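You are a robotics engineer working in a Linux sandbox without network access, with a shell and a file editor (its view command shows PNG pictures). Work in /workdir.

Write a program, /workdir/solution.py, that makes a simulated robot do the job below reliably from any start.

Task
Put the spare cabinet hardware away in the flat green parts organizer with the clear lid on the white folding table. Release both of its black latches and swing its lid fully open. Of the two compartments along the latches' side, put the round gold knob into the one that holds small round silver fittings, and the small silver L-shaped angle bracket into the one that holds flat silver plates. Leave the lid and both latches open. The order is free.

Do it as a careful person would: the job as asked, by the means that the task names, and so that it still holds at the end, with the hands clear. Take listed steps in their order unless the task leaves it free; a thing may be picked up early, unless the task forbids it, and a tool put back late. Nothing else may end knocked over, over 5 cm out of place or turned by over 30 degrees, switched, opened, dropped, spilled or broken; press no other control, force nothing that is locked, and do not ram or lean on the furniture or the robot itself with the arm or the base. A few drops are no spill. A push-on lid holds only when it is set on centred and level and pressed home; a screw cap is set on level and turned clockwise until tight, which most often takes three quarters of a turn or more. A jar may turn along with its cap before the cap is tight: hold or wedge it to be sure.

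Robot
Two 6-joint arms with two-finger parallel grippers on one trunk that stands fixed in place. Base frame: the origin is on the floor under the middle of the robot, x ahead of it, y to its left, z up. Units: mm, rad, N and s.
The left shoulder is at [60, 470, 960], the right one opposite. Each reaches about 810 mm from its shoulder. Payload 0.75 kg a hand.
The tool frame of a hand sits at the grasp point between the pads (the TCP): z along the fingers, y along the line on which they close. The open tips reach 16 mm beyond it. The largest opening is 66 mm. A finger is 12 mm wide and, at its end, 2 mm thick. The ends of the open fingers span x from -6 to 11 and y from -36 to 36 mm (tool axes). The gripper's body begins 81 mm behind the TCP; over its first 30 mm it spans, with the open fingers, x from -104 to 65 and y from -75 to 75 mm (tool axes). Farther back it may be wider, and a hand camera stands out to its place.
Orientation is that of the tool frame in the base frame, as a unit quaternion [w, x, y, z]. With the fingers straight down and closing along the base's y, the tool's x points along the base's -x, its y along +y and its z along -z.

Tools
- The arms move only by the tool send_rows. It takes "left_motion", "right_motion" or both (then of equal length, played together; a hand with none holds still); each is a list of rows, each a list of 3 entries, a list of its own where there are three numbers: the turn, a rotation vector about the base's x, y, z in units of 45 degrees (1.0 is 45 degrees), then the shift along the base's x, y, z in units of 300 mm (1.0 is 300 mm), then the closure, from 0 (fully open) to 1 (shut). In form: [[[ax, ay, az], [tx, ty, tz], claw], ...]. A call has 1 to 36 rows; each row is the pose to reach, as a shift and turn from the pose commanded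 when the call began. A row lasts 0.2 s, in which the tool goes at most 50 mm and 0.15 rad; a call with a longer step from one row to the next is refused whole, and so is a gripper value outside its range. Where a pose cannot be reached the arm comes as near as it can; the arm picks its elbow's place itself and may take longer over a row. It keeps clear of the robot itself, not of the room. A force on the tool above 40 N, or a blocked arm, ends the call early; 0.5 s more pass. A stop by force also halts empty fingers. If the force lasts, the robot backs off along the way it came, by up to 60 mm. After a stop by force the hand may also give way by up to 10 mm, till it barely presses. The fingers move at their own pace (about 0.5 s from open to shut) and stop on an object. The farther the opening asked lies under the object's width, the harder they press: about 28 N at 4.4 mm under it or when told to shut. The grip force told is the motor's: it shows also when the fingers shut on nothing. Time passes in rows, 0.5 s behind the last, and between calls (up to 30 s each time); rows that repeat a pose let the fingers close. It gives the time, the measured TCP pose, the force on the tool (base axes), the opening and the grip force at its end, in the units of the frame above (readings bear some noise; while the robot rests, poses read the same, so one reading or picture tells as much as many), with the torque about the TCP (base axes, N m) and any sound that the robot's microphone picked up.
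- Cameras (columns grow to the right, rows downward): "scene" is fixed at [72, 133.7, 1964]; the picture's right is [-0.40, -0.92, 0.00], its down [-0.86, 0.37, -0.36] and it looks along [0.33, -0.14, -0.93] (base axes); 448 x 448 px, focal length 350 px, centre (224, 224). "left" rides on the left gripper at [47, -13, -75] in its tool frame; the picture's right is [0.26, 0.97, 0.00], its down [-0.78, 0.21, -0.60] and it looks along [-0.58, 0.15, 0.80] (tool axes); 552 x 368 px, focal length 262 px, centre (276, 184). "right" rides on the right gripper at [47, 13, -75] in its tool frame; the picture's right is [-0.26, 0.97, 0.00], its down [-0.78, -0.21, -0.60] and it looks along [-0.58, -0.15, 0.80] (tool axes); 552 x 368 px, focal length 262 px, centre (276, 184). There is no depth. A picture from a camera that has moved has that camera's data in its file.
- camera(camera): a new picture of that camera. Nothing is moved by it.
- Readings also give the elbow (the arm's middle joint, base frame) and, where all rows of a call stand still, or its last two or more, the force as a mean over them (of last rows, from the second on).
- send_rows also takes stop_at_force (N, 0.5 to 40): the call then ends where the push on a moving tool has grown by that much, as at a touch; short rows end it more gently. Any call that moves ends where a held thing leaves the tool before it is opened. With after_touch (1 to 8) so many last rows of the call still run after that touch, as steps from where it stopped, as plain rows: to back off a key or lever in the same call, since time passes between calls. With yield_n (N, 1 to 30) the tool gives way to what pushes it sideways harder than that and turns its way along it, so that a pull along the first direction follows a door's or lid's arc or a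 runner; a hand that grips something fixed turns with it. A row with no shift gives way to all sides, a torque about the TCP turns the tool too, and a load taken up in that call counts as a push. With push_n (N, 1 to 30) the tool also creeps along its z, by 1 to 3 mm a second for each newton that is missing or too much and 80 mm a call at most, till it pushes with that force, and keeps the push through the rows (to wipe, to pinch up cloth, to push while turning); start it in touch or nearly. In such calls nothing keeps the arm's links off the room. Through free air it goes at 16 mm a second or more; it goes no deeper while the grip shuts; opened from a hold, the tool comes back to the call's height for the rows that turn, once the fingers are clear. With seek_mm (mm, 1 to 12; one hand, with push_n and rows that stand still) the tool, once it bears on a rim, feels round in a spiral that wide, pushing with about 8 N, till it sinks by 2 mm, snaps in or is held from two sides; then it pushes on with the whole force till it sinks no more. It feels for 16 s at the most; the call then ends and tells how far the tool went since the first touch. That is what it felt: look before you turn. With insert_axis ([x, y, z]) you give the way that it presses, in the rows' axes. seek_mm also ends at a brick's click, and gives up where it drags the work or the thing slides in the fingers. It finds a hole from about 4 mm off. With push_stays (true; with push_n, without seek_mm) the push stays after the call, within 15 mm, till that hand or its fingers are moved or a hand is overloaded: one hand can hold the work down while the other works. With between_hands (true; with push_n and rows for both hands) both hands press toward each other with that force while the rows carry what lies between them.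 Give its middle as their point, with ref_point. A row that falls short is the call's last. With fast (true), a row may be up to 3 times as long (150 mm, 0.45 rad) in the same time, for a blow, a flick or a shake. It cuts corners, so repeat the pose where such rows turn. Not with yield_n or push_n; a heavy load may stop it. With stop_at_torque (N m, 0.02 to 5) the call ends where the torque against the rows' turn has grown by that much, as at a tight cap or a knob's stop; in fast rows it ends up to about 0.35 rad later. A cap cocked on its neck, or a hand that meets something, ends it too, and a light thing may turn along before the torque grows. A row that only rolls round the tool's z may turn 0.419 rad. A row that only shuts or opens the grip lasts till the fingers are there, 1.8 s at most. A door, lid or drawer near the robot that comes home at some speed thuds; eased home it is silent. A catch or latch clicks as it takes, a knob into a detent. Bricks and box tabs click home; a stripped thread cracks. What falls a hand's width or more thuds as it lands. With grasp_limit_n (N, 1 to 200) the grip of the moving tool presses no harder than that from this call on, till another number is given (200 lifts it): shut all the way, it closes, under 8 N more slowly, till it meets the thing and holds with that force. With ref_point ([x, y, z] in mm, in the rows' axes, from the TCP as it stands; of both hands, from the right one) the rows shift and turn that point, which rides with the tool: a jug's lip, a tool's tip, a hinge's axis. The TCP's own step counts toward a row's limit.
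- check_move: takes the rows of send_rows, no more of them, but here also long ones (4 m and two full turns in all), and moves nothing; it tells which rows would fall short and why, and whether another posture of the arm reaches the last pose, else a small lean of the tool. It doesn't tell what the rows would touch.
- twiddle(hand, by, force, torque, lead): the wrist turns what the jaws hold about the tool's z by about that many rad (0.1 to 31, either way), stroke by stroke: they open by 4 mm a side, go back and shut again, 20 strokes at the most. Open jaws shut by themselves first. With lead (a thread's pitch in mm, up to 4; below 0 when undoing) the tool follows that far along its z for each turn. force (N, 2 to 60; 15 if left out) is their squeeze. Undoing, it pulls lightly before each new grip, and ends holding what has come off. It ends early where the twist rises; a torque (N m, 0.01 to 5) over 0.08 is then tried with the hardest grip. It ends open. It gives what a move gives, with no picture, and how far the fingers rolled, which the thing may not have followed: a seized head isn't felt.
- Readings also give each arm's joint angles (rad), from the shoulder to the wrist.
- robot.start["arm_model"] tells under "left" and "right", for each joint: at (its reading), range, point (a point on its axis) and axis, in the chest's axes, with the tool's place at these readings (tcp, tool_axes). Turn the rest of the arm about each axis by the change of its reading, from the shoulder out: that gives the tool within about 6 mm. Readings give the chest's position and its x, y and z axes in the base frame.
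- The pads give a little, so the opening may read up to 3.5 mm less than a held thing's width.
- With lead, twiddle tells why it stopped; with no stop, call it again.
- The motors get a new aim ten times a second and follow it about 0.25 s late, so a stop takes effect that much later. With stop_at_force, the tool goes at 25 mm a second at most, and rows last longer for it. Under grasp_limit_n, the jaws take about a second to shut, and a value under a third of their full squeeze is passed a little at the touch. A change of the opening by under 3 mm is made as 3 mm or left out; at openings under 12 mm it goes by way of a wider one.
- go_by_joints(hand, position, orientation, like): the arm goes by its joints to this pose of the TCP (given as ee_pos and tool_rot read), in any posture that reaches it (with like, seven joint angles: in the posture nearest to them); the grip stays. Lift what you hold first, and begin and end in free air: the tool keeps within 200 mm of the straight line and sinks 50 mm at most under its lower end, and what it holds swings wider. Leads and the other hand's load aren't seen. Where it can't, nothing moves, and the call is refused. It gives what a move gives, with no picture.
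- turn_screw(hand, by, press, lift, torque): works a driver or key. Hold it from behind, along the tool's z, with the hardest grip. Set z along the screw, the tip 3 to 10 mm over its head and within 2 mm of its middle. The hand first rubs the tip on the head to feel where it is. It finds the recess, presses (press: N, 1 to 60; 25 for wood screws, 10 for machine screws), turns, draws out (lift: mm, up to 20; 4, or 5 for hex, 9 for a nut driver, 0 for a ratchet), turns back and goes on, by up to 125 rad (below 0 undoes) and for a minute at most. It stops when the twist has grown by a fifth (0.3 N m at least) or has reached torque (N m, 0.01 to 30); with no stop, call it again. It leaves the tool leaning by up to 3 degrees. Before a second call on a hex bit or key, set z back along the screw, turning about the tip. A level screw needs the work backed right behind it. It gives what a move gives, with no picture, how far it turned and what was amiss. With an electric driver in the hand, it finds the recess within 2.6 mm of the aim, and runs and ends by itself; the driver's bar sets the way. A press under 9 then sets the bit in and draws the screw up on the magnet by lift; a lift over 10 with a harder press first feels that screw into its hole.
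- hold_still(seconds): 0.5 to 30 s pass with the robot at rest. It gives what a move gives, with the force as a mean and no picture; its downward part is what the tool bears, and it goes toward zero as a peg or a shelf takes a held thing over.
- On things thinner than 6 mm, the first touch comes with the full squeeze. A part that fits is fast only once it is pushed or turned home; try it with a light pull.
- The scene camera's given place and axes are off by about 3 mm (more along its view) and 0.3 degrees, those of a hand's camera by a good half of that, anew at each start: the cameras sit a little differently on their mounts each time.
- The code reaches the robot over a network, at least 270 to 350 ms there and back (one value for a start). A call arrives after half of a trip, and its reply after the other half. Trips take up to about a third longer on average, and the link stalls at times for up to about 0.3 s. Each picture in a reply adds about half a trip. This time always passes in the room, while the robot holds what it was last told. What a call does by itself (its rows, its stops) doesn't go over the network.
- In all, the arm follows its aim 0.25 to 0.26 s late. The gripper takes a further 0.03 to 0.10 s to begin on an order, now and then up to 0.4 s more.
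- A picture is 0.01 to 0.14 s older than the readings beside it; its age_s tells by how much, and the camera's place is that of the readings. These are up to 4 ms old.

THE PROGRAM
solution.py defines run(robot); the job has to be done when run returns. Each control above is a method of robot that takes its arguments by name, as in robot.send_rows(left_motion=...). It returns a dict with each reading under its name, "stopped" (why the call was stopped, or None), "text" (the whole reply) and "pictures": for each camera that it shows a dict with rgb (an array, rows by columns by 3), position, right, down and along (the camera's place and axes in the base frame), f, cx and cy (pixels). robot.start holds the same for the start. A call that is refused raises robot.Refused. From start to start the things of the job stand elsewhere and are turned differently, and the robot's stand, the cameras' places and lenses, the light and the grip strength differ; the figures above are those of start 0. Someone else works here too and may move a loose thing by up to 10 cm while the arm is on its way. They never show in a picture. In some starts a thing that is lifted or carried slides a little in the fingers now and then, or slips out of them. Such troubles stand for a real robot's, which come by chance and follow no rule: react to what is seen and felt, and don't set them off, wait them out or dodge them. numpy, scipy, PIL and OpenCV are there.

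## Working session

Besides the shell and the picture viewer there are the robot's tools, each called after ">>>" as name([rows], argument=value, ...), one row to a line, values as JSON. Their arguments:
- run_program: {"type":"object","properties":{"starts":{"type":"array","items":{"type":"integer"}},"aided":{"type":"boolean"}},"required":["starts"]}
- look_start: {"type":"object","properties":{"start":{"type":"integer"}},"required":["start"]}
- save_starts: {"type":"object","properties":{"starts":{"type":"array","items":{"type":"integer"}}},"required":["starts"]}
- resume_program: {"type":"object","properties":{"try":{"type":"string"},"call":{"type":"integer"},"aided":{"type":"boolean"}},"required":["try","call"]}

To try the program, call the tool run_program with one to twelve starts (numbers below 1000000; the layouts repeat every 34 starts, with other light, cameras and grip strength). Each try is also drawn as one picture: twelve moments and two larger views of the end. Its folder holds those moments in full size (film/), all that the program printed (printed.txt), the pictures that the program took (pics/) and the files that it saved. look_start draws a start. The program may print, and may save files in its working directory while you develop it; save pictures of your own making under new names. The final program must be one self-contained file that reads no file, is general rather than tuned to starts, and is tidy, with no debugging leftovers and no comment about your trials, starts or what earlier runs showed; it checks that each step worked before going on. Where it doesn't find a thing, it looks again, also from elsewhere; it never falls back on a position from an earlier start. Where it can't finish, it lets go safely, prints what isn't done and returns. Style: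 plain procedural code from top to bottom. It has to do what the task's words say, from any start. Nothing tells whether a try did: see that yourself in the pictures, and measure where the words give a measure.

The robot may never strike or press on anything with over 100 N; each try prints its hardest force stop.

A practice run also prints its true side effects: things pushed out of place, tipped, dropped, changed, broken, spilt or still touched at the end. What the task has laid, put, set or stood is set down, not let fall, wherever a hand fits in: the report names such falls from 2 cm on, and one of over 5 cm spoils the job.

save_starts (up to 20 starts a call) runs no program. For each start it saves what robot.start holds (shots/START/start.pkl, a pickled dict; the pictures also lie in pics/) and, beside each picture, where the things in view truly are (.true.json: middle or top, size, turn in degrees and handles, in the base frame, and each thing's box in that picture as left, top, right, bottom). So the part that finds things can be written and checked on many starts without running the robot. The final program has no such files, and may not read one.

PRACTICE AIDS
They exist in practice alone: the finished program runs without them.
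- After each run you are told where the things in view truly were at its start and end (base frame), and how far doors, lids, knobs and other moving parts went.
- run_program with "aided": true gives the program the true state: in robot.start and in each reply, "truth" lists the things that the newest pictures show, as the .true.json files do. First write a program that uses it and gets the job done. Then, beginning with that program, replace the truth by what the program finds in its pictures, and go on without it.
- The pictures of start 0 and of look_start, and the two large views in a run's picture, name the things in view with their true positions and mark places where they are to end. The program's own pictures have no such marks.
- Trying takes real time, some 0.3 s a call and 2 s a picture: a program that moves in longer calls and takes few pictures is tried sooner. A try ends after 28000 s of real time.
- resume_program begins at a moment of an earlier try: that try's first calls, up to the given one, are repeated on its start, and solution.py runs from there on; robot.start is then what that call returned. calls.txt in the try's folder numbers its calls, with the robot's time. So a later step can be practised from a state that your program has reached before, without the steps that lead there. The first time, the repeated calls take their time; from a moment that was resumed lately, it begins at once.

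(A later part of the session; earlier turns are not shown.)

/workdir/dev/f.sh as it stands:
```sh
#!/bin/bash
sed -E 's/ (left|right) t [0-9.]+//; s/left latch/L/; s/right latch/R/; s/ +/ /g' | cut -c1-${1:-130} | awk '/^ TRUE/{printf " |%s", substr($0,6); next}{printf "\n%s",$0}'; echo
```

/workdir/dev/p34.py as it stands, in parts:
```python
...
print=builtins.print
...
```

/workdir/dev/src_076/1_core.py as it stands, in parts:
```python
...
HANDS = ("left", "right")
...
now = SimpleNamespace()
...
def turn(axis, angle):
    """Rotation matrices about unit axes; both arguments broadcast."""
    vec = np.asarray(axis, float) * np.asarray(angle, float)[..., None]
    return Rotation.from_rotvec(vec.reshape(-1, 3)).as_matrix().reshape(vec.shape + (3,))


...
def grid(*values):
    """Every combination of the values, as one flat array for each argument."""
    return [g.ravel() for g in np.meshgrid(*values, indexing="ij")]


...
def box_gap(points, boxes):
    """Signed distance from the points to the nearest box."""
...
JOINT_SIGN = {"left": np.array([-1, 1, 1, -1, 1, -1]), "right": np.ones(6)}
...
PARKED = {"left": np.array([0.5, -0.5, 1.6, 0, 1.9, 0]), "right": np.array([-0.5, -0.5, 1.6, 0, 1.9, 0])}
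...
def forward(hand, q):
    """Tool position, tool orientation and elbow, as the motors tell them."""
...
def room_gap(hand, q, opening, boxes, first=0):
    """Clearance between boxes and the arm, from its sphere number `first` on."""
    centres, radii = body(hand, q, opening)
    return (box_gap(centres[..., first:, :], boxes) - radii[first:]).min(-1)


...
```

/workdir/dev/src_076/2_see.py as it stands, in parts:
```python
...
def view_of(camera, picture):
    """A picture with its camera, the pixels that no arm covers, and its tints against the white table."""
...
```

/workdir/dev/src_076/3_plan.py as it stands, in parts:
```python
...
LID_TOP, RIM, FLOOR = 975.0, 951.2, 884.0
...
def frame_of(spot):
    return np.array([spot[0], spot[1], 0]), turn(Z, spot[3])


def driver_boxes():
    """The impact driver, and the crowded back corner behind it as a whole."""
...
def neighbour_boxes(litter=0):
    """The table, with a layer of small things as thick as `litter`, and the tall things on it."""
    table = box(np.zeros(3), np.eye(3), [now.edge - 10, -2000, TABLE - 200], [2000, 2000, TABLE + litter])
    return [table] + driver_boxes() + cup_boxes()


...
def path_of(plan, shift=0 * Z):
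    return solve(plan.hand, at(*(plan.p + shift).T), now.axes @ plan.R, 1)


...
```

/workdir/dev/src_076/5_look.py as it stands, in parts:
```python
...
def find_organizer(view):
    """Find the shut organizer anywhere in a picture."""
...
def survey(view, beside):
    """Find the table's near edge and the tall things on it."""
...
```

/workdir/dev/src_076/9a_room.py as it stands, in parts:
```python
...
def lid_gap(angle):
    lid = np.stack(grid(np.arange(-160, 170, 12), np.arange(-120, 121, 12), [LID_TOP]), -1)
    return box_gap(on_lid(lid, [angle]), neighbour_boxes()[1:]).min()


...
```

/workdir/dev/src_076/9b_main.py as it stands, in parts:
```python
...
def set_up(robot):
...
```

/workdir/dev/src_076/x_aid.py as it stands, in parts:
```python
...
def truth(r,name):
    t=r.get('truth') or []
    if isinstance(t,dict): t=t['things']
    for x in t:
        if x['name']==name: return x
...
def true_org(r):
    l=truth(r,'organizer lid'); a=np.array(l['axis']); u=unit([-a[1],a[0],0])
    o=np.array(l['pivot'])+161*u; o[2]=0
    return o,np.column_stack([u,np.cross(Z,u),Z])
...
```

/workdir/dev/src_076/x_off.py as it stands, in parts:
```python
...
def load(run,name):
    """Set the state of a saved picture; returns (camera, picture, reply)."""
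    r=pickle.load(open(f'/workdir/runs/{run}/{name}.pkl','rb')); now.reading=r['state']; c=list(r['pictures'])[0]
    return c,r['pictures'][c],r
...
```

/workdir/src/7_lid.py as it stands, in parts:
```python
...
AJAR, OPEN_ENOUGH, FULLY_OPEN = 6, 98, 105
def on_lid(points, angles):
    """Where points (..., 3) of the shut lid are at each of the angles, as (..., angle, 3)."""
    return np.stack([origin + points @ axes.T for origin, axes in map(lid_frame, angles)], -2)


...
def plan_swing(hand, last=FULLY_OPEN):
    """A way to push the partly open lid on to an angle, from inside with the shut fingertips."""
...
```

```bash
cd /workdir; cat runs/070_start4082/log.txt | dev/f.sh 130 | grep -vE "^ sight|^ spot|^eased|^set |^pressed [0-9]|^lean|^open|angles|^ above|to tab|delivery" | cut -c1-130 | head -70
```

```text
 organizer 40094.88 [0.94, 0.34]
 silver 0.28 0.03
 best pose 124.97 [-21.6 -22.3 0. ] 42.00
 slide left [-21.6 -22.2 0. ] 41.99
 leg [ 0. 0. 54.5]
drag tip [-125.7 92.8 974.6] F [-1.2, 0.6, 11.7] w 0.0 
dragged tip [-150.1 31.6 974.1] F [-14.5, 0.7, 16.7] w 0.0 
 slide left [-5. 23.5 0. ] 33.85
 leg [25. -0.6 0. ]
drag tip [ 26.2 0. 975.4] F [13.2, 8.0, 13.1] w 0.0 
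dragged tip [ 52.4 -4.6 975.8] F [18.6, 6.3, 21.2] w 0.0 
 slide left [-27.3 22.2 0. ] 34.02
 leg [ 0. 0. 54.5]
drag tip [-125. 89.2 974.1] F [9.6, 6.5, 14.8] w 0.0 
dragged tip [-149. 27. 973.7] F [-19.5, -0.6, 15.8] w 0.0 
 slide left [-4.3 65. 0. ] 24.22
 leg [-4.3 65. 52.8]
drag tip [102.5 88.9 974.8] F [8.5, 8.6, 14.1] w 0.0 
dragged tip [ 53.2 186.2 975.8] F [13.4, 11.6, 15.2] w 0.0 
 slide left [ 6.1 -11.6 0. ] 5.01
 leg [ 6.1 -11.6 10.9]
drag tip [-99.5 -28.2 975.4] F [12.3, 5.8, 12.6] w 0.0 
dragged tip [-94.5 -50.2 975.8] F [-0.1, -7.9, 18.0] w 0.0 
 slide left [2.7 2. 0. ] 1.48
 spread 1 right 1.96 7.00
shut 4.9 tip [173. 61.8 987.6] F [-11.5, -16.8, -5.4] w 0.0  | L 0 R 30 lid -0 moved [-22.1 -22.5] 40.4
 latch 1 30.00
 spread 1 right 1.76 7.00
in tip [164.9 64.6 965.5] F [7.4, 10.1, 4.8] w 0.0 
pried tip [173.3 63.5 963.8] F [-10.7, -15.4, -4.6] w 24.1  | L 0 R 57 lid -0 moved [-25.6 -24.8] 40.9 | L 0 R 57 lid -0 moved [-2
 latch 1 60.00
 spread -1 right 16.79 25.90
shut 5.0 tip [170.4 -63. 990.7] F [-13.3, -19.0, -5.8] w 0.0  | L 29 R 57 lid -0 moved [-24.6 -26.8] 40.4
 latch -1 30.00
 spread -1 right 14.46 30.73
in tip [163.4 -63.6 966.4] F [10.5, 11.6, 3.2] w 0.0 
pried tip [174.2 -65. 963.3] F [-13.5, -17.4, -5.2] w 24.1  | L 60 R 57 lid -0 moved [-30.2 -30.5] 40.4 | L 60 R 57 lid -0 moved [
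 latch -1 60.00
 best pose 85.33 [-29.5 -32.3 0. ] 40.27
 slide left [0. 0. 0.] 0.00
 lift left 19.49
pinch tip [158.6 2.4 952.8] F [-8.0, 8.0, 1.8] w 59.8 
raised tip [ 136.7 1.7 1057.6] F [-15.6, 20.2, -12.2] w 59.8  | L 60 R 58 lid 19 moved [-32.2 -30.8] 41.7
 lid angle 19.00 0.96 19.00 0.96
 swing right 27.10
swung 103.5 tip [-226.2 82.8 1225.8] F [-17.0, 0.3, -13.9] w 0.0  | L 60 R 58 lid 104 moved [-30.7 -32.5] 40.9
 lid angle 74.99 0.47 74.99 0.47
 lid angle 102.49 0.96 102.49 0.96
 silver 0.56 0.08
 carry bracket right 17.23 19.91 [502.7 -96.9 884. 2.1]
at thing tip [339.7 -0.5 884.8] F [9.1, 19.3, -3.7] w 26.9 
gripped tip [338.9 1.2 884.6] F [12.9, 26.2, 0.5] w 1.4 
put tip [ 58.7 -58.6 904. ] F [22.4, 15.1, -0.6] w 1.4  | L 60 R 58 lid 104 moved [-30.7 -32.5] 40.9
 carry knob right 25.56 32.00 [ 408.5 -161.1 884. 0. ]
at thing tip [304.4 -83.5 883. ] F [13.8, 26.3, -0.8] w 56.3 
gripped tip [305.7 -82.3 883.2] F [10.3, 19.8, 0.5] w 26.9 
put tip [ 73. 49.8 897.7] F [11.3, 10.1, -5.6] w 26.6  | L 60 R 58 lid 104 moved [-32.2 -30.8] 41.7
 check latch -1 60.00
 latch -1 55.00
 spread -1 right 12.46 25.90
in tip [167.5 -64.7 947.5] F [7.0, 9.5, 4.2] w 0.0 
pried tip [170.7 -68.5 948.1] F [-14.2, -17.3, 0.6] w 26.6  | L 60 R 58 lid 104 moved [-30.7 -34.6] 40.4 | L 60 R 58 lid 104 moved
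 latch -1 60.00
 check latch 1 60.00
 latch 1 55.00
 spread 1 right 1.77 7.00
in tip [167.5 65.8 939.1] F [12.8, 15.1, 1.5] w 0.0 
pried tip [173.2 64.4 948.5] F [-10.7, -14.6, -11.2] w 29.0  | L 60 R 60 lid 104 moved [-29.2 -34.2] 40.1 | L 60 R 60 lid 104 move
 latch 1 60.00
```

View /workdir/runs/070_start4082/film.png

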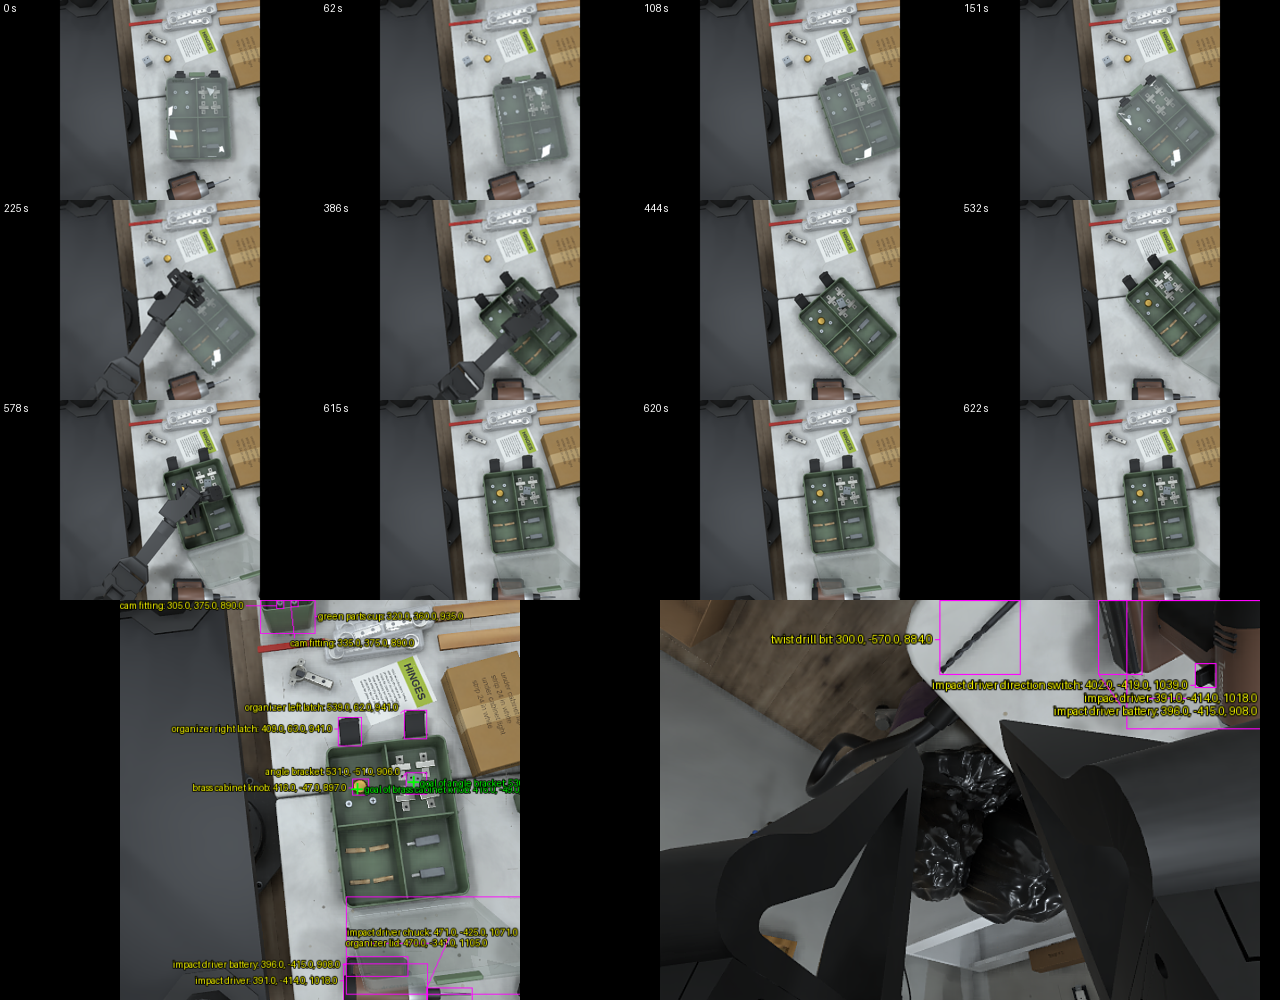

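```bash
cd /workdir; cat runs/070_start4082/log.txt | dev/f.sh 150 | grep -vE "^ sight|^ spot|^eased|^set |^pressed [0-9]|^lean|^open|angles|to tab|delivery" | sed -n '/ home /,$p' | cut -c1-150 | head -50; ls runs/070_start4082/pics | grep png | sed 's/.png//' | tail -24 | tr '\n' ' '; cat src/9a_room.py
```

```text
 home [43.9 8.7 0. ] -40.04
 best pose 73.96 [31. 0. 0.] 6.00
 slide left [ 67.6 -11.2 0. ] -34.04
 leg [ 31.4 -62.5 0. ]
drag tip [ -1.5 37.4 922.1] F [6.5, 4.0, 8.0] w 3.8 
dragged tip [ 33.1 -25.4 922.2] F [-15.8, -15.3, -0.2] w 3.8 
 above 0.98 [-0.1 0.2 -0.1 0.7]
 above 0.99 [-0. 0. 0. 0.7] | L 60 R 60 lid 104 moved [ 37.4 -60.4] 40.1
 slide left [34.1 51.9 0. ] -33.87
 leg [40.1 20.3 0. ]
drag tip [ 0.3 34.5 923. ] F [9.2, 6.1, 0.4] w 3.8 
dragged tip [ 42.2 56.3 923.6] F [-4.4, -6.2, -4.0] w 3.8 
 above 0.99 [-0.3 0.1 -0.2 0.7]
 above 0.99 [-0. 0. 0. 0.7] | L 60 R 60 lid 104 moved [ 55.9 -16. ] 39.6
 slide left [-8.1 30.2 0. ] -33.44
 leg [ 0. 0. -54.5]
drag tip [ -2.4 85.6 923.7] F [-9.3, -6.9, -0.5] w 3.8 
dragged tip [ 32.3 78.2 923.9] F [-13.2, -14.7, -0.7] w 3.8 
 above 0.82 [ 0.2 -0.3 0.5 0.5]
 above 0.84 [0.1 0. 0.1 0.7] | L 60 R 60 lid 104 moved [ 53.7 -18.6] 16.1
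 slide left [-17.3 26. 0. ] -9.78
 leg [-17.3 26. -21.3]
drag tip [ -0.7 81.8 928.9] F [13.0, 11.7, 3.8] w 3.8 
dragged tip [ -5.7 105.8 929. ] F [18.6, 13.7, 4.5] w 3.8 
 above 0.81 [ 0. -0.2 -0. 0.1]
 above 0.82 [0.1 0. 0.1 0.2] | L 60 R 60 lid 105 moved [29.3 0.3] 6.3
 slide left [2. 0.9 0. ] -0.08
 above 0.82 [0. 0.1 0. 0.4]
 home [-29.2 4.2 0. ] -6.09
 above 0.82 [ 0. -0. 0. 0.3]
 check latch -1 60.00
 check latch 1 60.00
 above 0.81 [-0. 0. -0. 0.4]
 home [-29.2 4.2 0. ] -6.09
 above 0.81 [-0. -0. -0. 0.3]
 lid angle 103.99 1.00 103.99 1.00
 above 0.98 [0. 0.1 0. 0.4] | L 60 R 60 lid 105 moved [29.3 0.3] 6.3
cpu 115 t 615
287_right 295_right 300_right 302_right 303_right 305_scene 316_scene 318_scene 319_scene 328_scene 330_scene 331_scene 340_scene 342_scene 343_scene 352_scene 354_scene 355_scene 356_scene 357_scene 358_scene 359_scene 360_scene 361_scene 

# ---------------------------------------------------------------- making room

GYRATION = 125.0
OPEN = dict(lid=FULLY_OPEN, latch={-1: 60, 1: 60})


def offset_to(origin, axes):
    """Shift, and turn in degrees, from the organizer's pose to another one."""
    return origin - now.origin, np.degrees(rotvec(axes @ now.axes.T)[2])


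def shifted_by(shift, spin):
    """The organizer's pose after a shift and a turn in rad."""
    return dict(origin=now.origin + shift, axes=turn(Z, spin) @ now.axes)


def case_gap():
    """Clearance between the case, with its latches, and the tall things."""
    case = at(*grid(np.arange(-166, 175, 17), np.arange(-121, 122, 22), [900, 960]))
    latches = at(*grid([174 + 0.55 * max(now.latch.values())], np.arange(-85, 86, 17), [945]))
    return box_gap(np.vstack([case, latches]), neighbour_boxes()[1:]).min()


def lid_gap(angle):
    lid = np.stack(grid(np.arange(-160, 170, 12), np.arange(-120, 121, 12), [LID_TOP]), -1)
    return box_gap(on_lid(lid, [angle]), neighbour_boxes()[1:]).min()


def gap_after(shift, spin):
    return supposing(lambda: min(case_gap(), lid_gap(now.lid)), **shifted_by(shift, spin))


def next_leg(shift, yaw):
    """The first leg of a slide: where the straight way is tight, the turn is made at a place with more room."""
    goal = np.array([shift[0], shift[1], GYRATION * np.radians(yaw)])
    need = min(gap_after(shift, np.radians(yaw)), 8 if lid_is_shut() else 20) - 2
    places = [distance * turn(Z, k * np.pi / 6) @ X for distance in (25, 45, 65, 85) for k in range(12)]

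    def cost(way):
        legs = list(zip([0 * Z] + way, way))
        poses = np.concatenate([np.linspace(a, b, int(norm(b - a) / 14) + 2)[1:] for a, b in legs])
        tight = sum(max(need - gap_after(p * [1, 1, 0], p[2] / GYRATION), 0) for p in poses)
        overhang = now.edge + 70 - now.origin[0] - poses[:, 0].min()
        return sum(10 + 0.15 * norm(b - a) for a, b in legs) + 1.5 * tight + 2 * max(overhang, 0)

    ways = [[goal], [goal * Z, goal]] + [[place, place + goal * Z, goal] for place in places]
    leg = min(ways, key=cost)[0]
    leg /= max(1, abs(np.degrees(leg[2] / GYRATION)) / 25, norm(leg[:2]) / 70)
    note('leg', leg @ now.axes)
    return leg * [1, 1, 0], leg[2] / GYRATION


def plan_drag(hand, origin, axes):
    """A point by which a hand can draw the organizer toward a pose.

    Under fingertips on the shut lid it swings round like a trailer. Pinched by a divider, it can also be
    turned with the hand, as far as the grip is firm.
    """
    shut, (shift, yaw) = lid_is_shut(), offset_to(origin, axes)
    if shut:
        u, v, z = grid(np.arange(-125, 126, 25), np.arange(-90, 91, 30), [LID_TOP])
        R = attitudes(40, 10, 8)
        i, k = grid(range(len(u)), range(len(R)))
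        R = R[k]
    else:
        u, v, z = np.array([[u, 0, 926] for u in (-90, -65, -35, 35, 75, 115)]
                           + [[-2, v, 926] for v in (-82, -35, 35, 82)]).T
        i, tilt, sense = grid(range(len(u)), np.radians(np.arange(-40, 41, 10)), [0, np.pi])
        R = tool_axes(rotvec(now.axes)[2] + sense + np.pi / 2 * (v[i] == 0), tilt)
    start = at(u, v, z)
    way, arm = origin + np.stack([u, v, z], -1) @ axes.T - start, start - at(0, 0, z)
    spin = np.cross(arm, way)[:, 2] / (GYRATION ** 2 + norm(arm) ** 2)
    forced = (0 if shut else now.firmness) * (np.radians(yaw) - spin)
    spin, twist = spin + forced, (not shut) * (spin + forced)
    glide = way + arm - apply(turn(Z, spin), arm)
    cost = np.hypot(norm(glide - shift), GYRATION * (spin - np.radians(yaw))) + 0.2 * GYRATION * np.abs(forced)
    cost -= 0.03 * (arm * unit(way + 1e-6)).sum(-1)
    for share in (0.5, 1):
        cost += [1.5 * max(8 - gap_after(share * a, share * b), 0) for a, b in zip(glide, spin)]
    cost[np.minimum(start, start + way)[:, 0] < now.edge + 15] = np.inf
    R = turn(Z, twist[:, None] * [0, 0, 1, 1])[i] @ R[:, None]
    p = on_tip(np.stack([start + 55 * Z, start, start + way, start + way + 55 * Z], 1)[i], R)
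    q = solve(hand, p, R)
    cost = cost[i] + 0.004 * tilt_of(R[:, 0]) ** 2 + strain(q).max(1) + np.abs(q[:, 0, 5] - joints(hand)[5])
    cost[~continuous(q)] = np.inf

    def clear(j):
        centres, radii = body(hand, q[j], 30)
        # At the end of the way, the organizer and its lid have moved along.
        from_end = centres[:, 2:] - now.origin - glide[i[j], None, None]
        centres[:, 2:] = now.origin + from_end @ turn(Z, spin[i[j], None])
        return ((room_gap(hand, q[j], 30, neighbour_boxes()).min(1) > 18)
                & ((box_gap(centres, organizer_boxes()) - radii)[..., FINGERS:].min((1, 2)) > 12))

    k = first_that(cost, clear)
    if k is not None:
        return plan_of(hand, cost[k], p[k], R[k], way=p[k, 2] - p[k, 1],
                       twist=twist[i[k]], glide=glide[i[k]], spin=spin[i[k]])
    return None


def plan_leg(shift, spin):
    """The drag that gains most for its cost: over a whole leg of a slide, or over a part of it."""
    best = None
    for share in (1, 0.6, 0.3):
        if best is None or best.cost > 15 / share:
            plan = best_of(plan_drag(hand, **shifted_by(share * shift, share * spin)) for hand in HANDS)
            if plan is not None:
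                plan.cost = (plan.cost + 10) / share
            best = best_of([best, plan])
    return best


def drag(plan):
    """Press on the lid, or pinch a divider, and move the hand until it has gone the planned way."""
    hand, shut = plan.hand, lid_is_shut()
    options = pressing(9) if shut else {}
    travel(hand, path_of(plan)[0], 1 if shut else 1 - 30 / 66)
    follow(hand, path_of(plan, 4 * Z)[1:2])
    nudge(hand, rows=6, claw=1, **options)
    goal, attitude = pose(hand)[0] + plan.way, turn(Z, plan.twist) @ pose(hand)[1]
    tell(hand, 'drag')
    for _ in range(4):
        way = (goal - pose(hand)[0]) * [1, 1, 0]
        twist = 0 if shut else rotvec(attitude @ pose(hand)[1].T)[2]
        size = norm(way) + GYRATION * abs(twist)
        if size < 3 or width(hand) > 5.5 or not nudge(hand, way, twist * Z, int(size / 8) + 2, **options):
            break
    tell(hand, 'dragged')
    if width(hand) > 5.5:
        now.firmness = 0.3
    if not shut:
        nudge(hand, rows=2, claw=1 - 30 / 66)
    shift_organizer(*plan.glide[:2], plan.spin)
    rise(hand, 55)
    if not shut:
        sight_from_above(look("scene"), 8, 0.6)


def slide(origin, axes, far_enough=lambda: False):
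    """Slide the organizer over the table to a pose, in moderate steps, for as long as it follows."""
    (shift, yaw), stalls = offset_to(origin, axes), 0
    for _ in range(5 + int(abs(yaw) / 15 + norm(shift) / 50)):
        note('slide left', shift @ now.axes, yaw)
        if norm(shift) < 5 and abs(yaw) < 2.5 or far_enough() or stalls > 1:
            return
        plan = plan_leg(*next_leg(shift, yaw))
        if plan is None:
            return
        take_turn(plan.hand)
        drag(plan)
        track(8)
        spy('scene')
        before, (shift, yaw) = (shift, yaw), offset_to(origin, axes)
        stalls += norm(shift - before[0]) < 3.5 and abs(yaw - before[1]) < 1.5


def cost_of(plans):
    plan = best_of(plans)
    return np.inf if plan is None else plan.cost


def standing_costs():
    """Costs of the organizer's pose as such: near the tall things, the table's edge, or far from its home."""
    gap = case_gap()
    yield np.inf if gap < 4 else max(14 - gap, 0)
    gap = lid_gap(FULLY_OPEN)
    yield 1.2 * max(22 - gap, 0) + 6 * max(8 - gap, 0)
    yield 3 * max(now.edge + 75 - now.origin[0], 0)
    shift, yaw = offset_to(*now.home)
    yield 0.5 * max(norm(shift) - 30, 0) + max(abs(yaw) - 15, 0)


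def release_cost(thing, hand):
    """Least cost for a hand of setting a thing into its compartment, wherever it may come from."""
    best = np.inf
    for tilt in (0, 16, -16, 32, -32, 40, -40):
        if 0.012 * tilt ** 2 < best:
            grasp = SimpleNamespace(hand=hand, R=tool_axes(thing.spot[3], np.radians(tilt)))
            best = min(best, 0.012 * tilt ** 2 + cost_of([plan_release(grasp, thing, compartment(thing), [])]))
    return best


def in_the_way(thing):
    return thing.spot[2] == LID_TOP or box_gap(corners_of(thing), case_boxes()).min() < 14


def working_costs():
    """Costs of the steps that are left, with the organizer where it stands."""
    yield from standing_costs()
    for side in now.latch:
        if now.latch[side] < LATCH_OPEN:
            yield 2 * max(now.edge - 12 - at(130, side * LATCH_V, 0)[0], 0)
            yield cost_of(plan_spread(hand, side) for hand in HANDS)
    if lid_is_shut():
        yield cost_of(plan_lift(hand) for hand in HANDS)
    for thing in now.things:
        yield 15 * in_the_way(thing)
        yield supposing(lambda: min(release_cost(thing, hand) + 25 * (norm(thing.spot[:3] - SHOULDER[hand]) > 640)
                                    for hand in HANDS), **OPEN)
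    if now.lid < FULLY_OPEN - 3:
        yield supposing(lambda: 0.2 * cost_of(plan_swing(hand) for hand in HANDS), lid=max(now.lid, 20))


def best_pose(costs, per_degree=0.4):
    """The pose near its home at which some costs, and that of sliding the organizer there, are least."""
    def total(origin, axes, bound):
        shift, yaw = offset_to(origin, axes)
        value = 12 * (origin is not now.origin) + 0.12 * norm(shift) + per_degree * abs(yaw)

        def add_up(value=value):
            for cost in costs():
                value += cost
                if value >= bound:
                    break
            return value

        return value if value >= bound else supposing(add_up, origin=origin, axes=axes)

    best = total(now.origin, now.axes, np.inf), now.origin, now.axes
    rounds = [(grid([0, 22, 38, 56], np.arange(0, 360, 45), [0, -14, 14, -28, 28]), now.home),
              (grid([40, 68], np.arange(0, 360, 45), [-42, 42, -56, 56]), now.home),
              (grid([12], np.arange(0, 360, 45), [0]), best[1:]),
              (grid([0, 9], np.arange(0, 360, 60), [0, -6, 6]), None)]
    for moves, centre in rounds:
        origin, axes = centre or best[1:]
        for distance, heading, yaw in sorted(zip(*moves), key=lambda move: abs(move[2])):
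            if distance or not heading:
                trial = origin + distance * turn(Z, np.radians(heading)) @ axes[:, 0], turn(Z, np.radians(yaw)) @ axes
                best = min(best, (total(*trial, best[0]), *trial), key=lambda found: found[0])
    note('best pose', best[0], (best[1] - now.home[0]) @ now.home[1], np.degrees(rotvec(best[2] @ now.home[1].T)[2]))
    return best[1:]


def table_views(hand):
    """Close views of the table on a hand's own side; they are taken once."""
    if hand not in now.table_views:
        now.table_views[hand] = []
        take_turn(hand)
        for x in (120, 250):
            goal = plan_view(hand, np.array([now.edge + x, SHOULDER[hand][1], TABLE]), 380,
                             extra=lambda R: 60 * np.abs(apply(R, mount(hand)[1][:, 0])[:, 0]))
            if goal is not None:
                travel(hand, goal, 0)
                now.table_views[hand].append(look(hand))
    return now.table_views[hand]


def bare_places(views):
    """Places on the table, and a dislike for each: how far from bare it looks, and how near unknown things are."""
    x, y = np.meshgrid(np.arange(now.edge - 20, now.edge + 480, 3.0), np.arange(-900, 900, 3.0))
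    points = np.stack([x, y, 0 * x + TABLE], -1)
    known = grown(organizer_boxes() + neighbour_boxes()[1:], 20)
    marked, coloured = np.full(x.shape, np.nan), np.zeros(x.shape)
    for view in views:
        pixels, seen = project(view, points), in_sight(without(view, known), points)
        light, colour = sample(view.light, pixels), 1 - sample(tint(view, "white"), pixels)
        rough = np.abs(cv2.GaussianBlur(light, (0, 0), 0.7) - cv2.GaussianBlur(light, (0, 0), 4))
        marked = np.where(seen, np.fmax(marked, np.maximum(colour, np.clip(rough / 0.06 - 0.5, 0, 1))), marked)
        coloured = np.maximum(coloured, seen * colour)

    def disc(size):
        return cv2.getStructuringElement(cv2.MORPH_ELLIPSE, (size, size))

    def distance_to(patches, size):
        patches = cv2.morphologyEx(np.uint8(patches & (x > now.edge + 30)), cv2.MORPH_OPEN, disc(size))
        return 3 * cv2.distanceTransform(1 - patches, cv2.DIST_L2, 3)

    share = cv2.filter2D(np.nan_to_num(marked, nan=1), -1, disc(19) / disc(19).sum())
    large = distance_to(coloured > 0.9, 19)
    small = distance_to(cv2.blur(np.nan_to_num(marked), (3, 3)) > 0.65, 3)
    dislike = (150 * share + 0.4 * np.maximum(130 - large, 0) + 0.2 * np.maximum(46 - small, 0) ** 2
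               + 0.4 * np.maximum(now.edge + 65 - x, 0))
    dislike[(share > 0.2) | (x < now.edge + 35)] = np.inf
    return points[::3, ::3].reshape(-1, 3), dislike[::3, ::3].ravel()


def delivery_cost(thing, others, final):
    """Cost of putting a thing away once the organizer is in its final state, which must leave the thing alone."""
    def question():
        return np.inf if in_the_way(thing) else min(cost_of([plan_carry(thing, compartment(thing), others)]), 200)

    return supposing(question, **final)


def parking(thing, place, others, final):
    """The goal of setting a thing on a place on the table, turned so that it can be put away from there."""
    yaws = YAWS[::3 if thing.lie.turns > 1 else len(YAWS)]
    costs = [min(delivery_cost(standing(thing, np.append(place, yaw)), others, final), 1000) for yaw in yaws]
    return SimpleNamespace(places=place[None], level=TABLE,
                           dislike=np.interp(YAWS, yaws, costs, period=2 * np.pi)[None])


def transfer_cost(thing, goal, others):
    """Cost of bringing a thing to a goal on the table: at once, or by way of the lid."""
    cost = cost_of([plan_carry(thing, goal, others)])
    if np.isinf(cost) and lid_is_shut() and thing.spot[2] == TABLE:
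        lid = lid_top()
        halfway = standing(thing, np.array([*lid.places[lid.dislike.argmin(), :2], LID_TOP, thing.spot[3]]))
        cost = 25 + cost_of([plan_carry(halfway, goal, others)])
    return cost


def better_place(thing, view, final):
    """The cost of putting a thing away by way of the best bare place on the table, and that goal."""
    releases = {hand: supposing(lambda: release_cost(thing, hand), **final) for hand in HANDS}
    hands = [hand for hand in HANDS if releases[hand] < min(releases.values()) + 25]
    places, cost = bare_places([view] + [close for hand in hands for close in table_views(hand)])
    dump('place', view=view, thing=thing, final=final)
    others = other_things(thing)
    room = np.minimum(box_gap(places + 70 * Z, organizer_boxes()), box_gap(places + 20 * Z, others) - 10)
    room = np.minimum(room, supposing(lambda: box_gap(places + 70 * Z, organizer_boxes()), **final))
    over = supposing(lambda: box_gap(places + 220 * Z, organizer_boxes() + neighbour_boxes()[1:]), **final)
    cost += 0.5 * np.maximum(70 - room, 0) + 0.3 * np.maximum(110 - over, 0) + 0.03 * norm(places - thing.spot[:3])
    cost[room < 40] = np.inf
    least = cost + np.min([releases[hand] + 0.2 * np.maximum(norm(places - SHOULDER[hand]) - 540, 0)
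                           for hand in HANDS], 0)
    best = np.inf, None
    for _ in range(24):
        k = np.argmin(least)
        if least[k] >= best[0]:
            break
        goal = parking(thing, places[k], others, final)
        if cost[k] + goal.dislike.min() < best[0]:
            best = min(best, (cost[k] + transfer_cost(thing, goal, others), goal), key=lambda found: found[0])
        least[norm(places - places[k]) < 40] = np.inf
    note('better place', thing.name, best[0], best[1] and best[1].places[0], best[1] and best[1].dislike[0, ::3])
    return best


def back_off(thing):
    """Slide the organizer away from a thing that it keeps the hands from."""
    def costs():
        yield next(standing_costs())
        yield np.inf if box_gap(corners_of(thing), case_boxes()).min() < 10 else 0
        if lid_is_shut():
            yield 2 * cost_of(plan_grasp(hand, thing, tilt, other_things(thing))
                              for hand in HANDS for tilt in (0, -16, 16))
        else:
            yield from standing_costs()
            yield cost_of([plan_carry(thing, compartment(thing), other_things(thing))])

    slide(*best_pose(costs))


def clear_away(thing, final):
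    """Move a thing that would be in the organizer's way, or out of reach, to a better place."""
    for _ in range(5):
        cost = delivery_cost(thing, other_things(thing), final)
        note('delivery', thing.name, cost)
        if cost < (200 if thing.parked else 50):
            return
        value, goal = better_place(thing, track(4), final)
        if value >= cost:
            break
        thing.parked = carry(thing, lambda: goal)
        if not thing.parked and not (lid_is_shut() and carry(thing, lid_top)):
            back_off(thing)
    if thing.spot[2] == LID_TOP:
        raise Trouble(f"the {thing.name} can't be taken off the lid")


def make_room():
    """Bring the organizer, and the things beside it, to where the steps that are left can be done."""
    shut_if_ajar()
    view = track(8)
    for thing in now.things:
        find(thing, view)
    origin, axes = best_pose(working_costs)
    if lid_is_shut():
        for thing in now.things:
            clear_away(thing, dict(origin=origin, axes=axes, **OPEN))
    slide(origin, axes)
```

```bash
cd /workdir; python - <<'E'
from PIL import Image, ImageDraw
d='runs/070_start4082/pics/'
names=['305_scene','316_scene','318_scene','328_scene','330_scene','340_scene','342_scene','354_scene']
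S=Image.new('RGB',(400*4,400*2))
for i,n in enumerate(names):
    im=Image.open(d+n+'.png').convert('RGB').resize((400,400)); ImageDraw.Draw(im).text((3,3),n,fill=(255,255,0)); S.paste(im,(400*(i%4),400*(i//4)))
S.save('dev/sheet0.png')
E
sed -n 1,75p src/3_plan.py
```

```text
# ---------------------------------------------------------------- the organizer and its neighbours

LID_TOP, RIM, FLOOR = 975.0, 951.2, 884.0
LID_HINGE, LATCH_HINGE = np.array([-161.0, 0, 954]), np.array([157.7, 0, 925])
LATCH_V, LATCH_LIP = 65.0, 144.5


def at(u, v, z):
    """Base coordinates of points given in the organizer's frame."""
    return now.origin + np.stack(np.broadcast_arrays(u, v, z), -1) @ now.axes.T


def lid_is_shut():
    return now.lid < 12


def lid_frame(angle):
    """Origin and axes that carry the shut lid's coordinates to where it is at this angle."""
    R = turn(-Y, np.radians(angle))
    return at(*(LID_HINGE - R @ LID_HINGE)), now.axes @ R


def lid_boxes(angle):
    frame = lid_frame(angle)
    return [box(*frame, [-163, -120, 953], [156, 120, LID_TOP], 4), box(*frame, [153, -30, 959.7], [169.6, 30, 962.5])]


def case_boxes():
    return [box(now.origin, now.axes, [-166, -121, TABLE], [153, 121, RIM])]


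def wall_boxes():
    """The open case's four outer walls and its two dividers."""
    sides = [([-166, -121], [-150, 121]), ([146, -121], [153, 121]), ([-166, -121], [153, -111]),
             ([-166, 111], [153, 121]), ([-6, -121], [3, 121]), ([-166, -3], [153, 3])]
    return [box(now.origin, now.axes, low + [TABLE], high + [RIM]) for low, high in sides]


def latch_frame(side, angle):
    """Origin and axes of a latch at this angle; shut, they are the organizer's own but for v."""
    R = turn(Y, np.radians(angle))
    return at(*(LATCH_HINGE - R @ LATCH_HINGE + side * LATCH_V * Y)), now.axes @ R


def latch_boxes(side, angle):
    frame = latch_frame(side, angle)
    return [box(*frame, [156, -19.8, 922], [160.3, 19.8, 978]),
            box(*frame, [LATCH_LIP, -19.8, 975], [160.3, 19.8, 978]),
            box(*frame, [160.3, -13.6, 972.8], [171.3, 13.6, 978])]


def organizer_model(latch):
    """The parts and divider lines by which the organizer is known in pictures."""
    parts = [(BLACK, shape) for side in latch for shape in latch_boxes(side, latch[side])]
    parts += [(TAB, lid_boxes(now.lid)[1]),
              (CASE, box(now.origin, now.axes, [-155.4, -116.8, TABLE], [151.5, 116.8, RIM]))]
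    return parts, [(at(-135, 0, 946), at(135, 0, 946)), (at(-1.7, -105, 946), at(-1.7, 105, 946))]


def frame_of(spot):
    return np.array([spot[0], spot[1], 0]), turn(Z, spot[3])


def driver_boxes():
    """The impact driver, and the crowded back corner behind it as a whole."""
    if now.driver is None:
        return []
    frame = frame_of(now.driver)
    return [box(*frame, [-67, -32, 1038], [92, 32, 1103], 24), box(*frame, [92, -6, 1064], [144, 6, 1078]),
            box(*frame, [-54, -40, TABLE], [64, 40, 940]), box(*frame, [-32, -21, 925], [36, 21, 1060], 12),
            box(frame[0], np.eye(3), [126, -400, TABLE], [500, -140, 1135], 20)]
```

View /workdir/dev/sheet0.png

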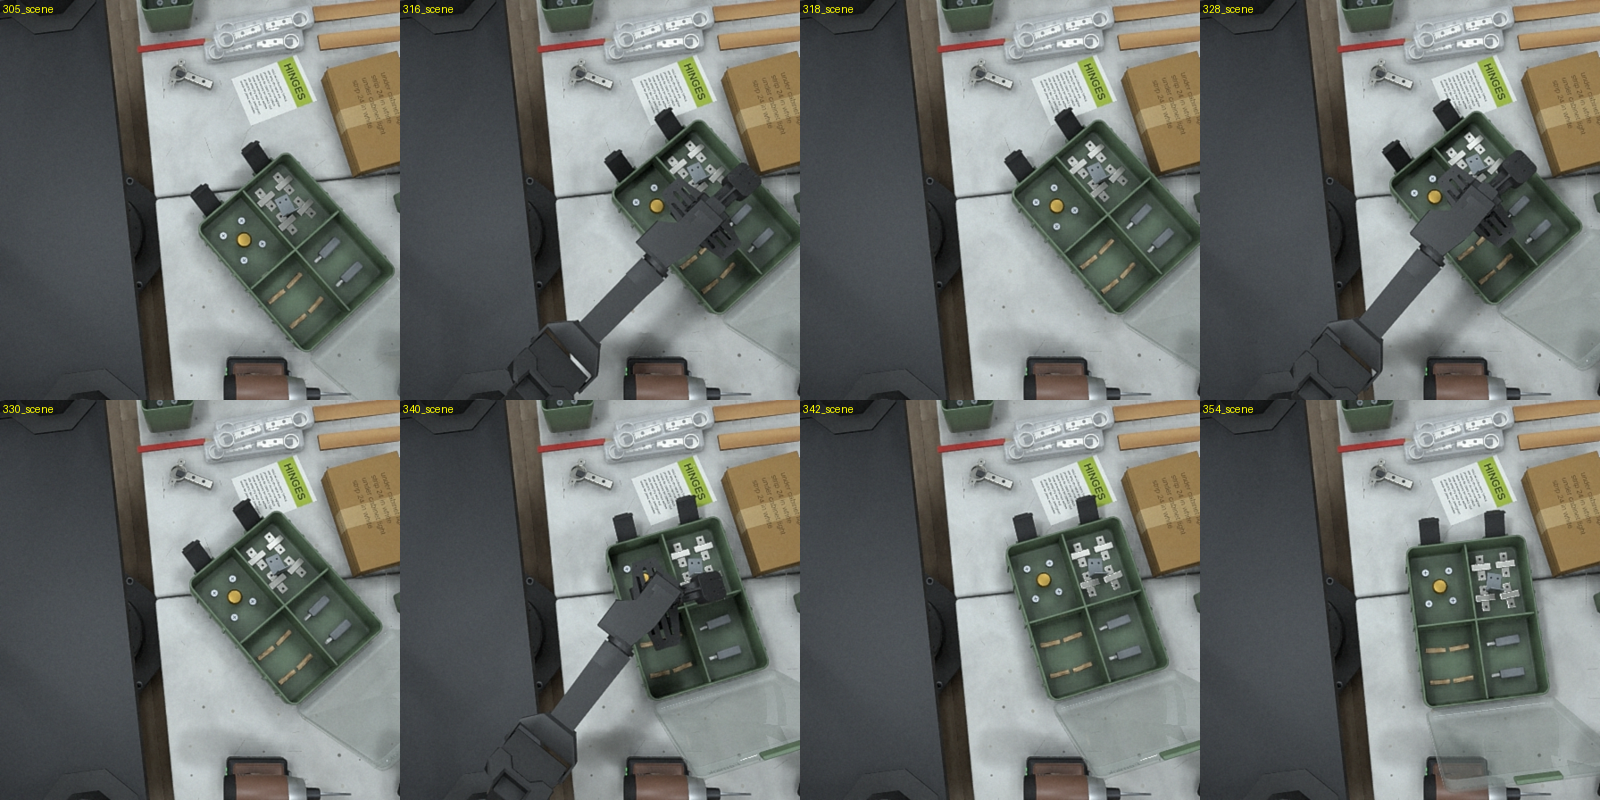

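```bash
cd /workdir; python - <<'E'
from PIL import Image, ImageDraw
import glob
fs=sorted(glob.glob('runs/070_start4082/pics/*_scene.png'))
fs=[f for f in fs if 60<int(f.split('/')[-1][:3])<310]
S=Image.new('RGB',(320*5,200*((len(fs)+4)//5)))
for i,f in enumerate(fs):
    im=Image.open(f).convert('RGB').crop((208,298,448,448)).resize((320,200)); ImageDraw.Draw(im).text((3,3),f.split('/')[-1],fill=(255,0,0)); S.paste(im,(320*(i%5),200*(i//5)))
S.save('dev/sheet0.png')
E
grep -E "pinch|raised|swung|put |pried" runs/070_start4082/log.txt | cut -c1-60; ls runs/070_start4082/pics | grep png | sed 's/.png//' | tr '\n' ' '
```

```text
pried right t 195.1 tip [173.3  63.5 963.8] F [-10.7, -15.4,
pried right t 250.9 tip [174.2 -65.  963.3] F [-13.5, -17.4,
pinch left t 305.9 tip [158.6   2.4 952.8] F [-8.0, 8.0, 1.8
raised left t 307.7 tip [ 136.7    1.7 1057.6] F [-15.6, 20.
swung 103.5 right t 328.9 tip [-226.2   82.8 1225.8] F [-17.
put right t 382.9 tip [ 58.7 -58.6 904. ] F [22.4, 15.1, -0.
put right t 430.6 tip [ 73.   49.8 897.7] F [11.3, 10.1, -5.
pried right t 462.7 tip [170.7 -68.5 948.1] F [-14.2, -17.3,
pried right t 490.1 tip [173.2  64.4 948.5] F [-10.7, -14.6,
000_left 000_right 000_scene 001_scene 005_scene 006_scene 009_right 021_scene 022_scene 036_scene 037_scene 049_scene 050_scene 062_scene 063_scene 076_scene 077_scene 079_right 091_right 098_right 101_right 103_right 104_right 106_right 114_right 118_right 121_right 122_right 124_right 137_right 146_right 149_right 151_right 152_right 154_right 161_right 165_right 167_right 168_right 171_scene 174_left 176_left 178_left 184_left 190_left 192_scene 195_scene 198_scene 200_right 202_scene 204_right 208_right 218_right 230_right 231_right 233_scene 235_right 239_right 248_right 259_right 260_right 263_scene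 265_right 266_right 268_right 274_right 278_right 281_right 282_right 284_right 285_right 287_right 295_right 300_right 302_right 303_right 305_scene 316_scene 318_scene 319_scene 328_scene 330_scene 331_scene 340_scene 342_scene 343_scene 352_scene 354_scene 355_scene 356_scene 357_scene 358_scene 359_scene 360_scene 361_scene 
```

View /workdir/dev/sheet0.png

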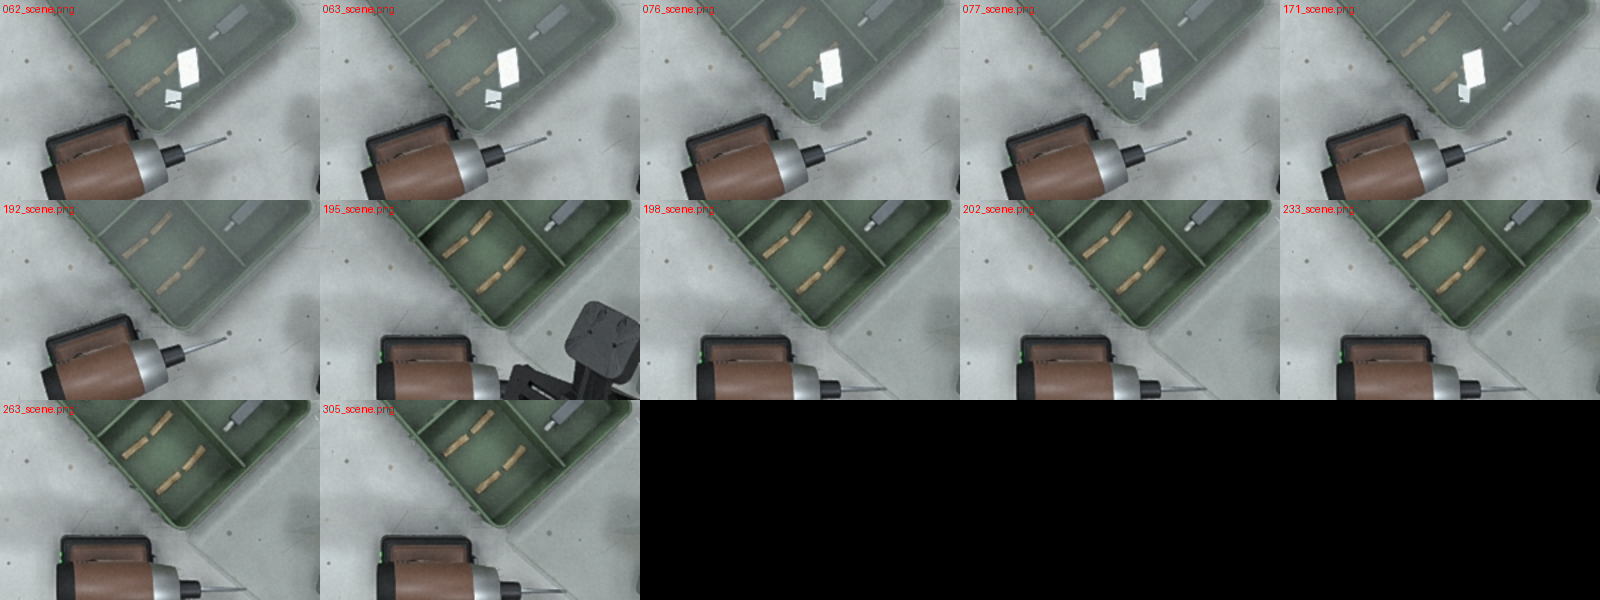

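```bash
cd /workdir; export OMP_NUM_THREADS=1; cat > dev/p35.py <<'E'
exec(open('/workdir/dev/p34.py').read().split("d='runs")[0])
d='runs/070_start4082'
st=pickle.load(open(d+'/start.pkl','rb'))
set_up(SimpleNamespace(start=st))
v=view_of('scene',st['pictures']['scene']); find_organizer(v); survey(v,now.beside); now.home=now.origin,now.axes
print(now.driver, np.degrees(now.driver[3]), truth(st,'impact driver'))
o,A=true_org(st); now.origin=o+A[:,:2]@np.array([-32.2,-30.8]); now.axes=turn(Z,np.radians(41.7))@A
print([(a,round(lid_gap(a),1)) for a in range(60,111,5)])
bit=frame_of(now.driver); 
for s in (92,120,144): print(s,(bit[0]+bit[1]@[s,0,1071]-now.origin)@now.axes)
now.lid=19; now.latch={-1:60,1:60}; now.things=[]
for h in HANDS: now.reading[h+'_joint angles']=np.insert(PARKED[h]*JOINT_SIGN[h],2,0).tolist()
p=plan_swing('right',104.5); print(p.cost); q=path_of(p); print(room_gap('right',q,0,driver_boxes())); print([pose_ for pose_ in np.round(forward('right',q)[0])])
E
python dev/p35.py; sed -n '/^def survey/,$p' src/5_look.py
```

```text
    above 0.94 [ 0.2 -0.1  0.  -0.6]
    above 0.32 [ 0.2 -0.4  0.  -0.6]
    organizer 39522.87 [0.94, 0.32]
[ 381.7 -403.7  880.     0.2] 9.453803619658583 {'name': 'impact driver', 'centre': [380.0, -400.0, 1018.0], 'size': [124.0, 62.0, 164.0], 'yaw': 10.0, 'tilt': 180, 'foot_top_z': [936.0, 1100.0], 'handles': [[378.0, -400.0, 998.0]]}
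[(60, np.float64(9.0)), (65, np.float64(7.4)), (70, np.float64(7.3)), (75, np.float64(-0.7)), (80, np.float64(-1.2)), (85, np.float64(-1.6)), (90, np.float64(5.2)), (95, np.float64(13.1)), (100, np.float64(22.4)), (105, np.float64(31.9)), (110, np.float64(41.4))]
92 [-152.   133.1 1071. ]
120 [-164.   107.8 1071. ]
144 [-174.2   86.1 1071. ]
27.513846540864442
[210.4 197.4 199.6 178.3 161.8 151.3 143.5 140.1 140.9 138.6]
[array([ 290., -115., 1015.]), array([ 346., -134., 1004.]), array([ 355., -147., 1061.]), array([ 370., -169., 1113.]), array([ 391., -199., 1159.]), array([ 417., -236., 1196.]), array([ 447., -279., 1224.]), array([ 479., -325., 1241.]), array([ 512., -373., 1246.]), array([ 545., -421., 1239.])]
def survey(view, beside):
    """Find the table's near edge and the tall things on it."""
    x, y = np.meshgrid(np.arange(150, 450, 2.0), np.arange(-400, 400, 5.0))
    points = np.stack([x, y, 0 * x + TABLE], -1)
    seen = in_sight(view, points)
    white = (sample(tint(view, "white"), project(view, points)) * seen).sum(0) / (seen.sum(0) + 1)
    now.edge = x[0, np.argmax(white > 0.5 * np.median(white[-40:]))]
    spot, area = locate([view], DRIVER, off_organizer, 12, 3)
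    now.driver = spot if area > 1000 else None
    spot, area = locate([view, beside], CUP, off_organizer, 3, 3)
    now.cup = spot if area > 2500 else None
```

```bash
cd /workdir; export OMP_NUM_THREADS=1; cat src/x_off.py | head -40; python - <<'E'
s=open('src/9a_room.py').read()
s=s.replace('''def gap_after(shift, spin):''','''def swing_gap():
    """Clearance between the tall things and the lid, on the rest of its way and fully open."""
    edges = np.stack(grid(np.arange(-160, 170, 12), [-120, 120], [LID_TOP - 11]), -1)
    way = on_lid(edges, np.arange(FULLY_OPEN, now.lid - 1, -2.5)[1:].tolist() + [FULLY_OPEN])
    return min(lid_gap(FULLY_OPEN), box_gap(way, neighbour_boxes()[1:]).min() + 8)


def gap_after(shift, spin):''')
s=s.replace("    gap = lid_gap(FULLY_OPEN)\n","    gap = swing_gap()\n")
open('/tmp/9a_new.py','w').write(s)
E
```

```text
import json
print=builtins.print
def layout(i):
    class Rb: start=pickle.load(open(f'/workdir/shots/{i}/start.pkl','rb'))
    begin(Rb)
    r={'truth':json.load(open(f'/workdir/shots/{i}/pics/000_scene.true.json'))['things']}
    now.origin,now.axes=true_org(r); now.latch={-1:0.,1:0.}; now.lid=0
    d=truth(r,'impact driver')
    now.driver=None
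    if d: now.driver=np.array(d['centre'][:2]+[TABLE,np.radians(d['yaw'])])
    else: now.driver=np.array({4:[430,-200],6:[380,-150],12:[380,-50],18:[430,-100]}.get(i%34,[0,0])+[TABLE,.1745])
    r0={'truth':json.load(open(f'/workdir/shots/{i%34}/pics/000_scene.true.json'))['things']}
    if not d and truth(r0,'impact driver'): d=truth(r0,'impact driver'); now.driver=np.array(d['centre'][:2]+[TABLE,np.radians(d['yaw'])])
    now.cup=np.array(truth(r0,'green parts cup')['centre'][:2]+[TABLE,0.]); now.edge=now.cup[0]-76
    return r

def load(run,name):
    """Set the state of a saved picture; returns (camera, picture, reply)."""
    r=pickle.load(open(f'/workdir/runs/{run}/{name}.pkl','rb')); now.reading=r['state']; c=list(r['pictures'])[0]
    return c,r['pictures'][c],r
def draw(view,marks,pts=None,s=2,extra=None):
    im=rgb_of(view); im=cv2.resize(im,None,fx=s,fy=s,interpolation=cv2.INTER_CUBIC)
    px=project(view,marks.points if pts is None else pts)
    for p,k in zip(px,marks.kind): cv2.circle(im,tuple(np.round(((p+.5)*s-.5)*8).astype(int).tolist()),7,[(255,0,0),(255,0,255),(0,0,255),(255,255,0),(255,0,0)][k],-1,shift=3)
    if extra: cv2.putText(im,extra,(5,20),0,0.6,(255,255,0),2)
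    return im
def sheet(ims,cols,out='/workdir/dev/m.png',scale=1):
    h=max(i.shape[0] for i in ims); w=max(i.shape[1] for i in ims); W=np.zeros((h*((len(ims)+cols-1)//cols),w*cols,3),'uint8')
    for k,i in enumerate(ims): W[k//cols*h:k//cols*h+i.shape[0],k%cols*w:k%cols*w+i.shape[1]]=i
    Image.fromarray(cv2.resize(W,None,fx=scale,fy=scale,interpolation=cv2.INTER_AREA)).save(out)

def rgb_of(view):
    g=view.light+view.green*2/3; m=view.light-view.green/3
    return np.clip(np.exp(np.stack([m+view.warm/2,g,m-view.warm/2],-1))*230-20,0,255).astype('uint8')
def wrap(a): return (a+180)%360-180
def true_things(r):
    k,b=loose_things()
    for t,n in((k,'brass cabinet knob'),(b,'angle bracket')):
        x=truth(r,n); t.spot=np.array(x['centre'][:2]+[TABLE,np.radians(x['yaw'])])
    k.side,b.side=1,-1
```

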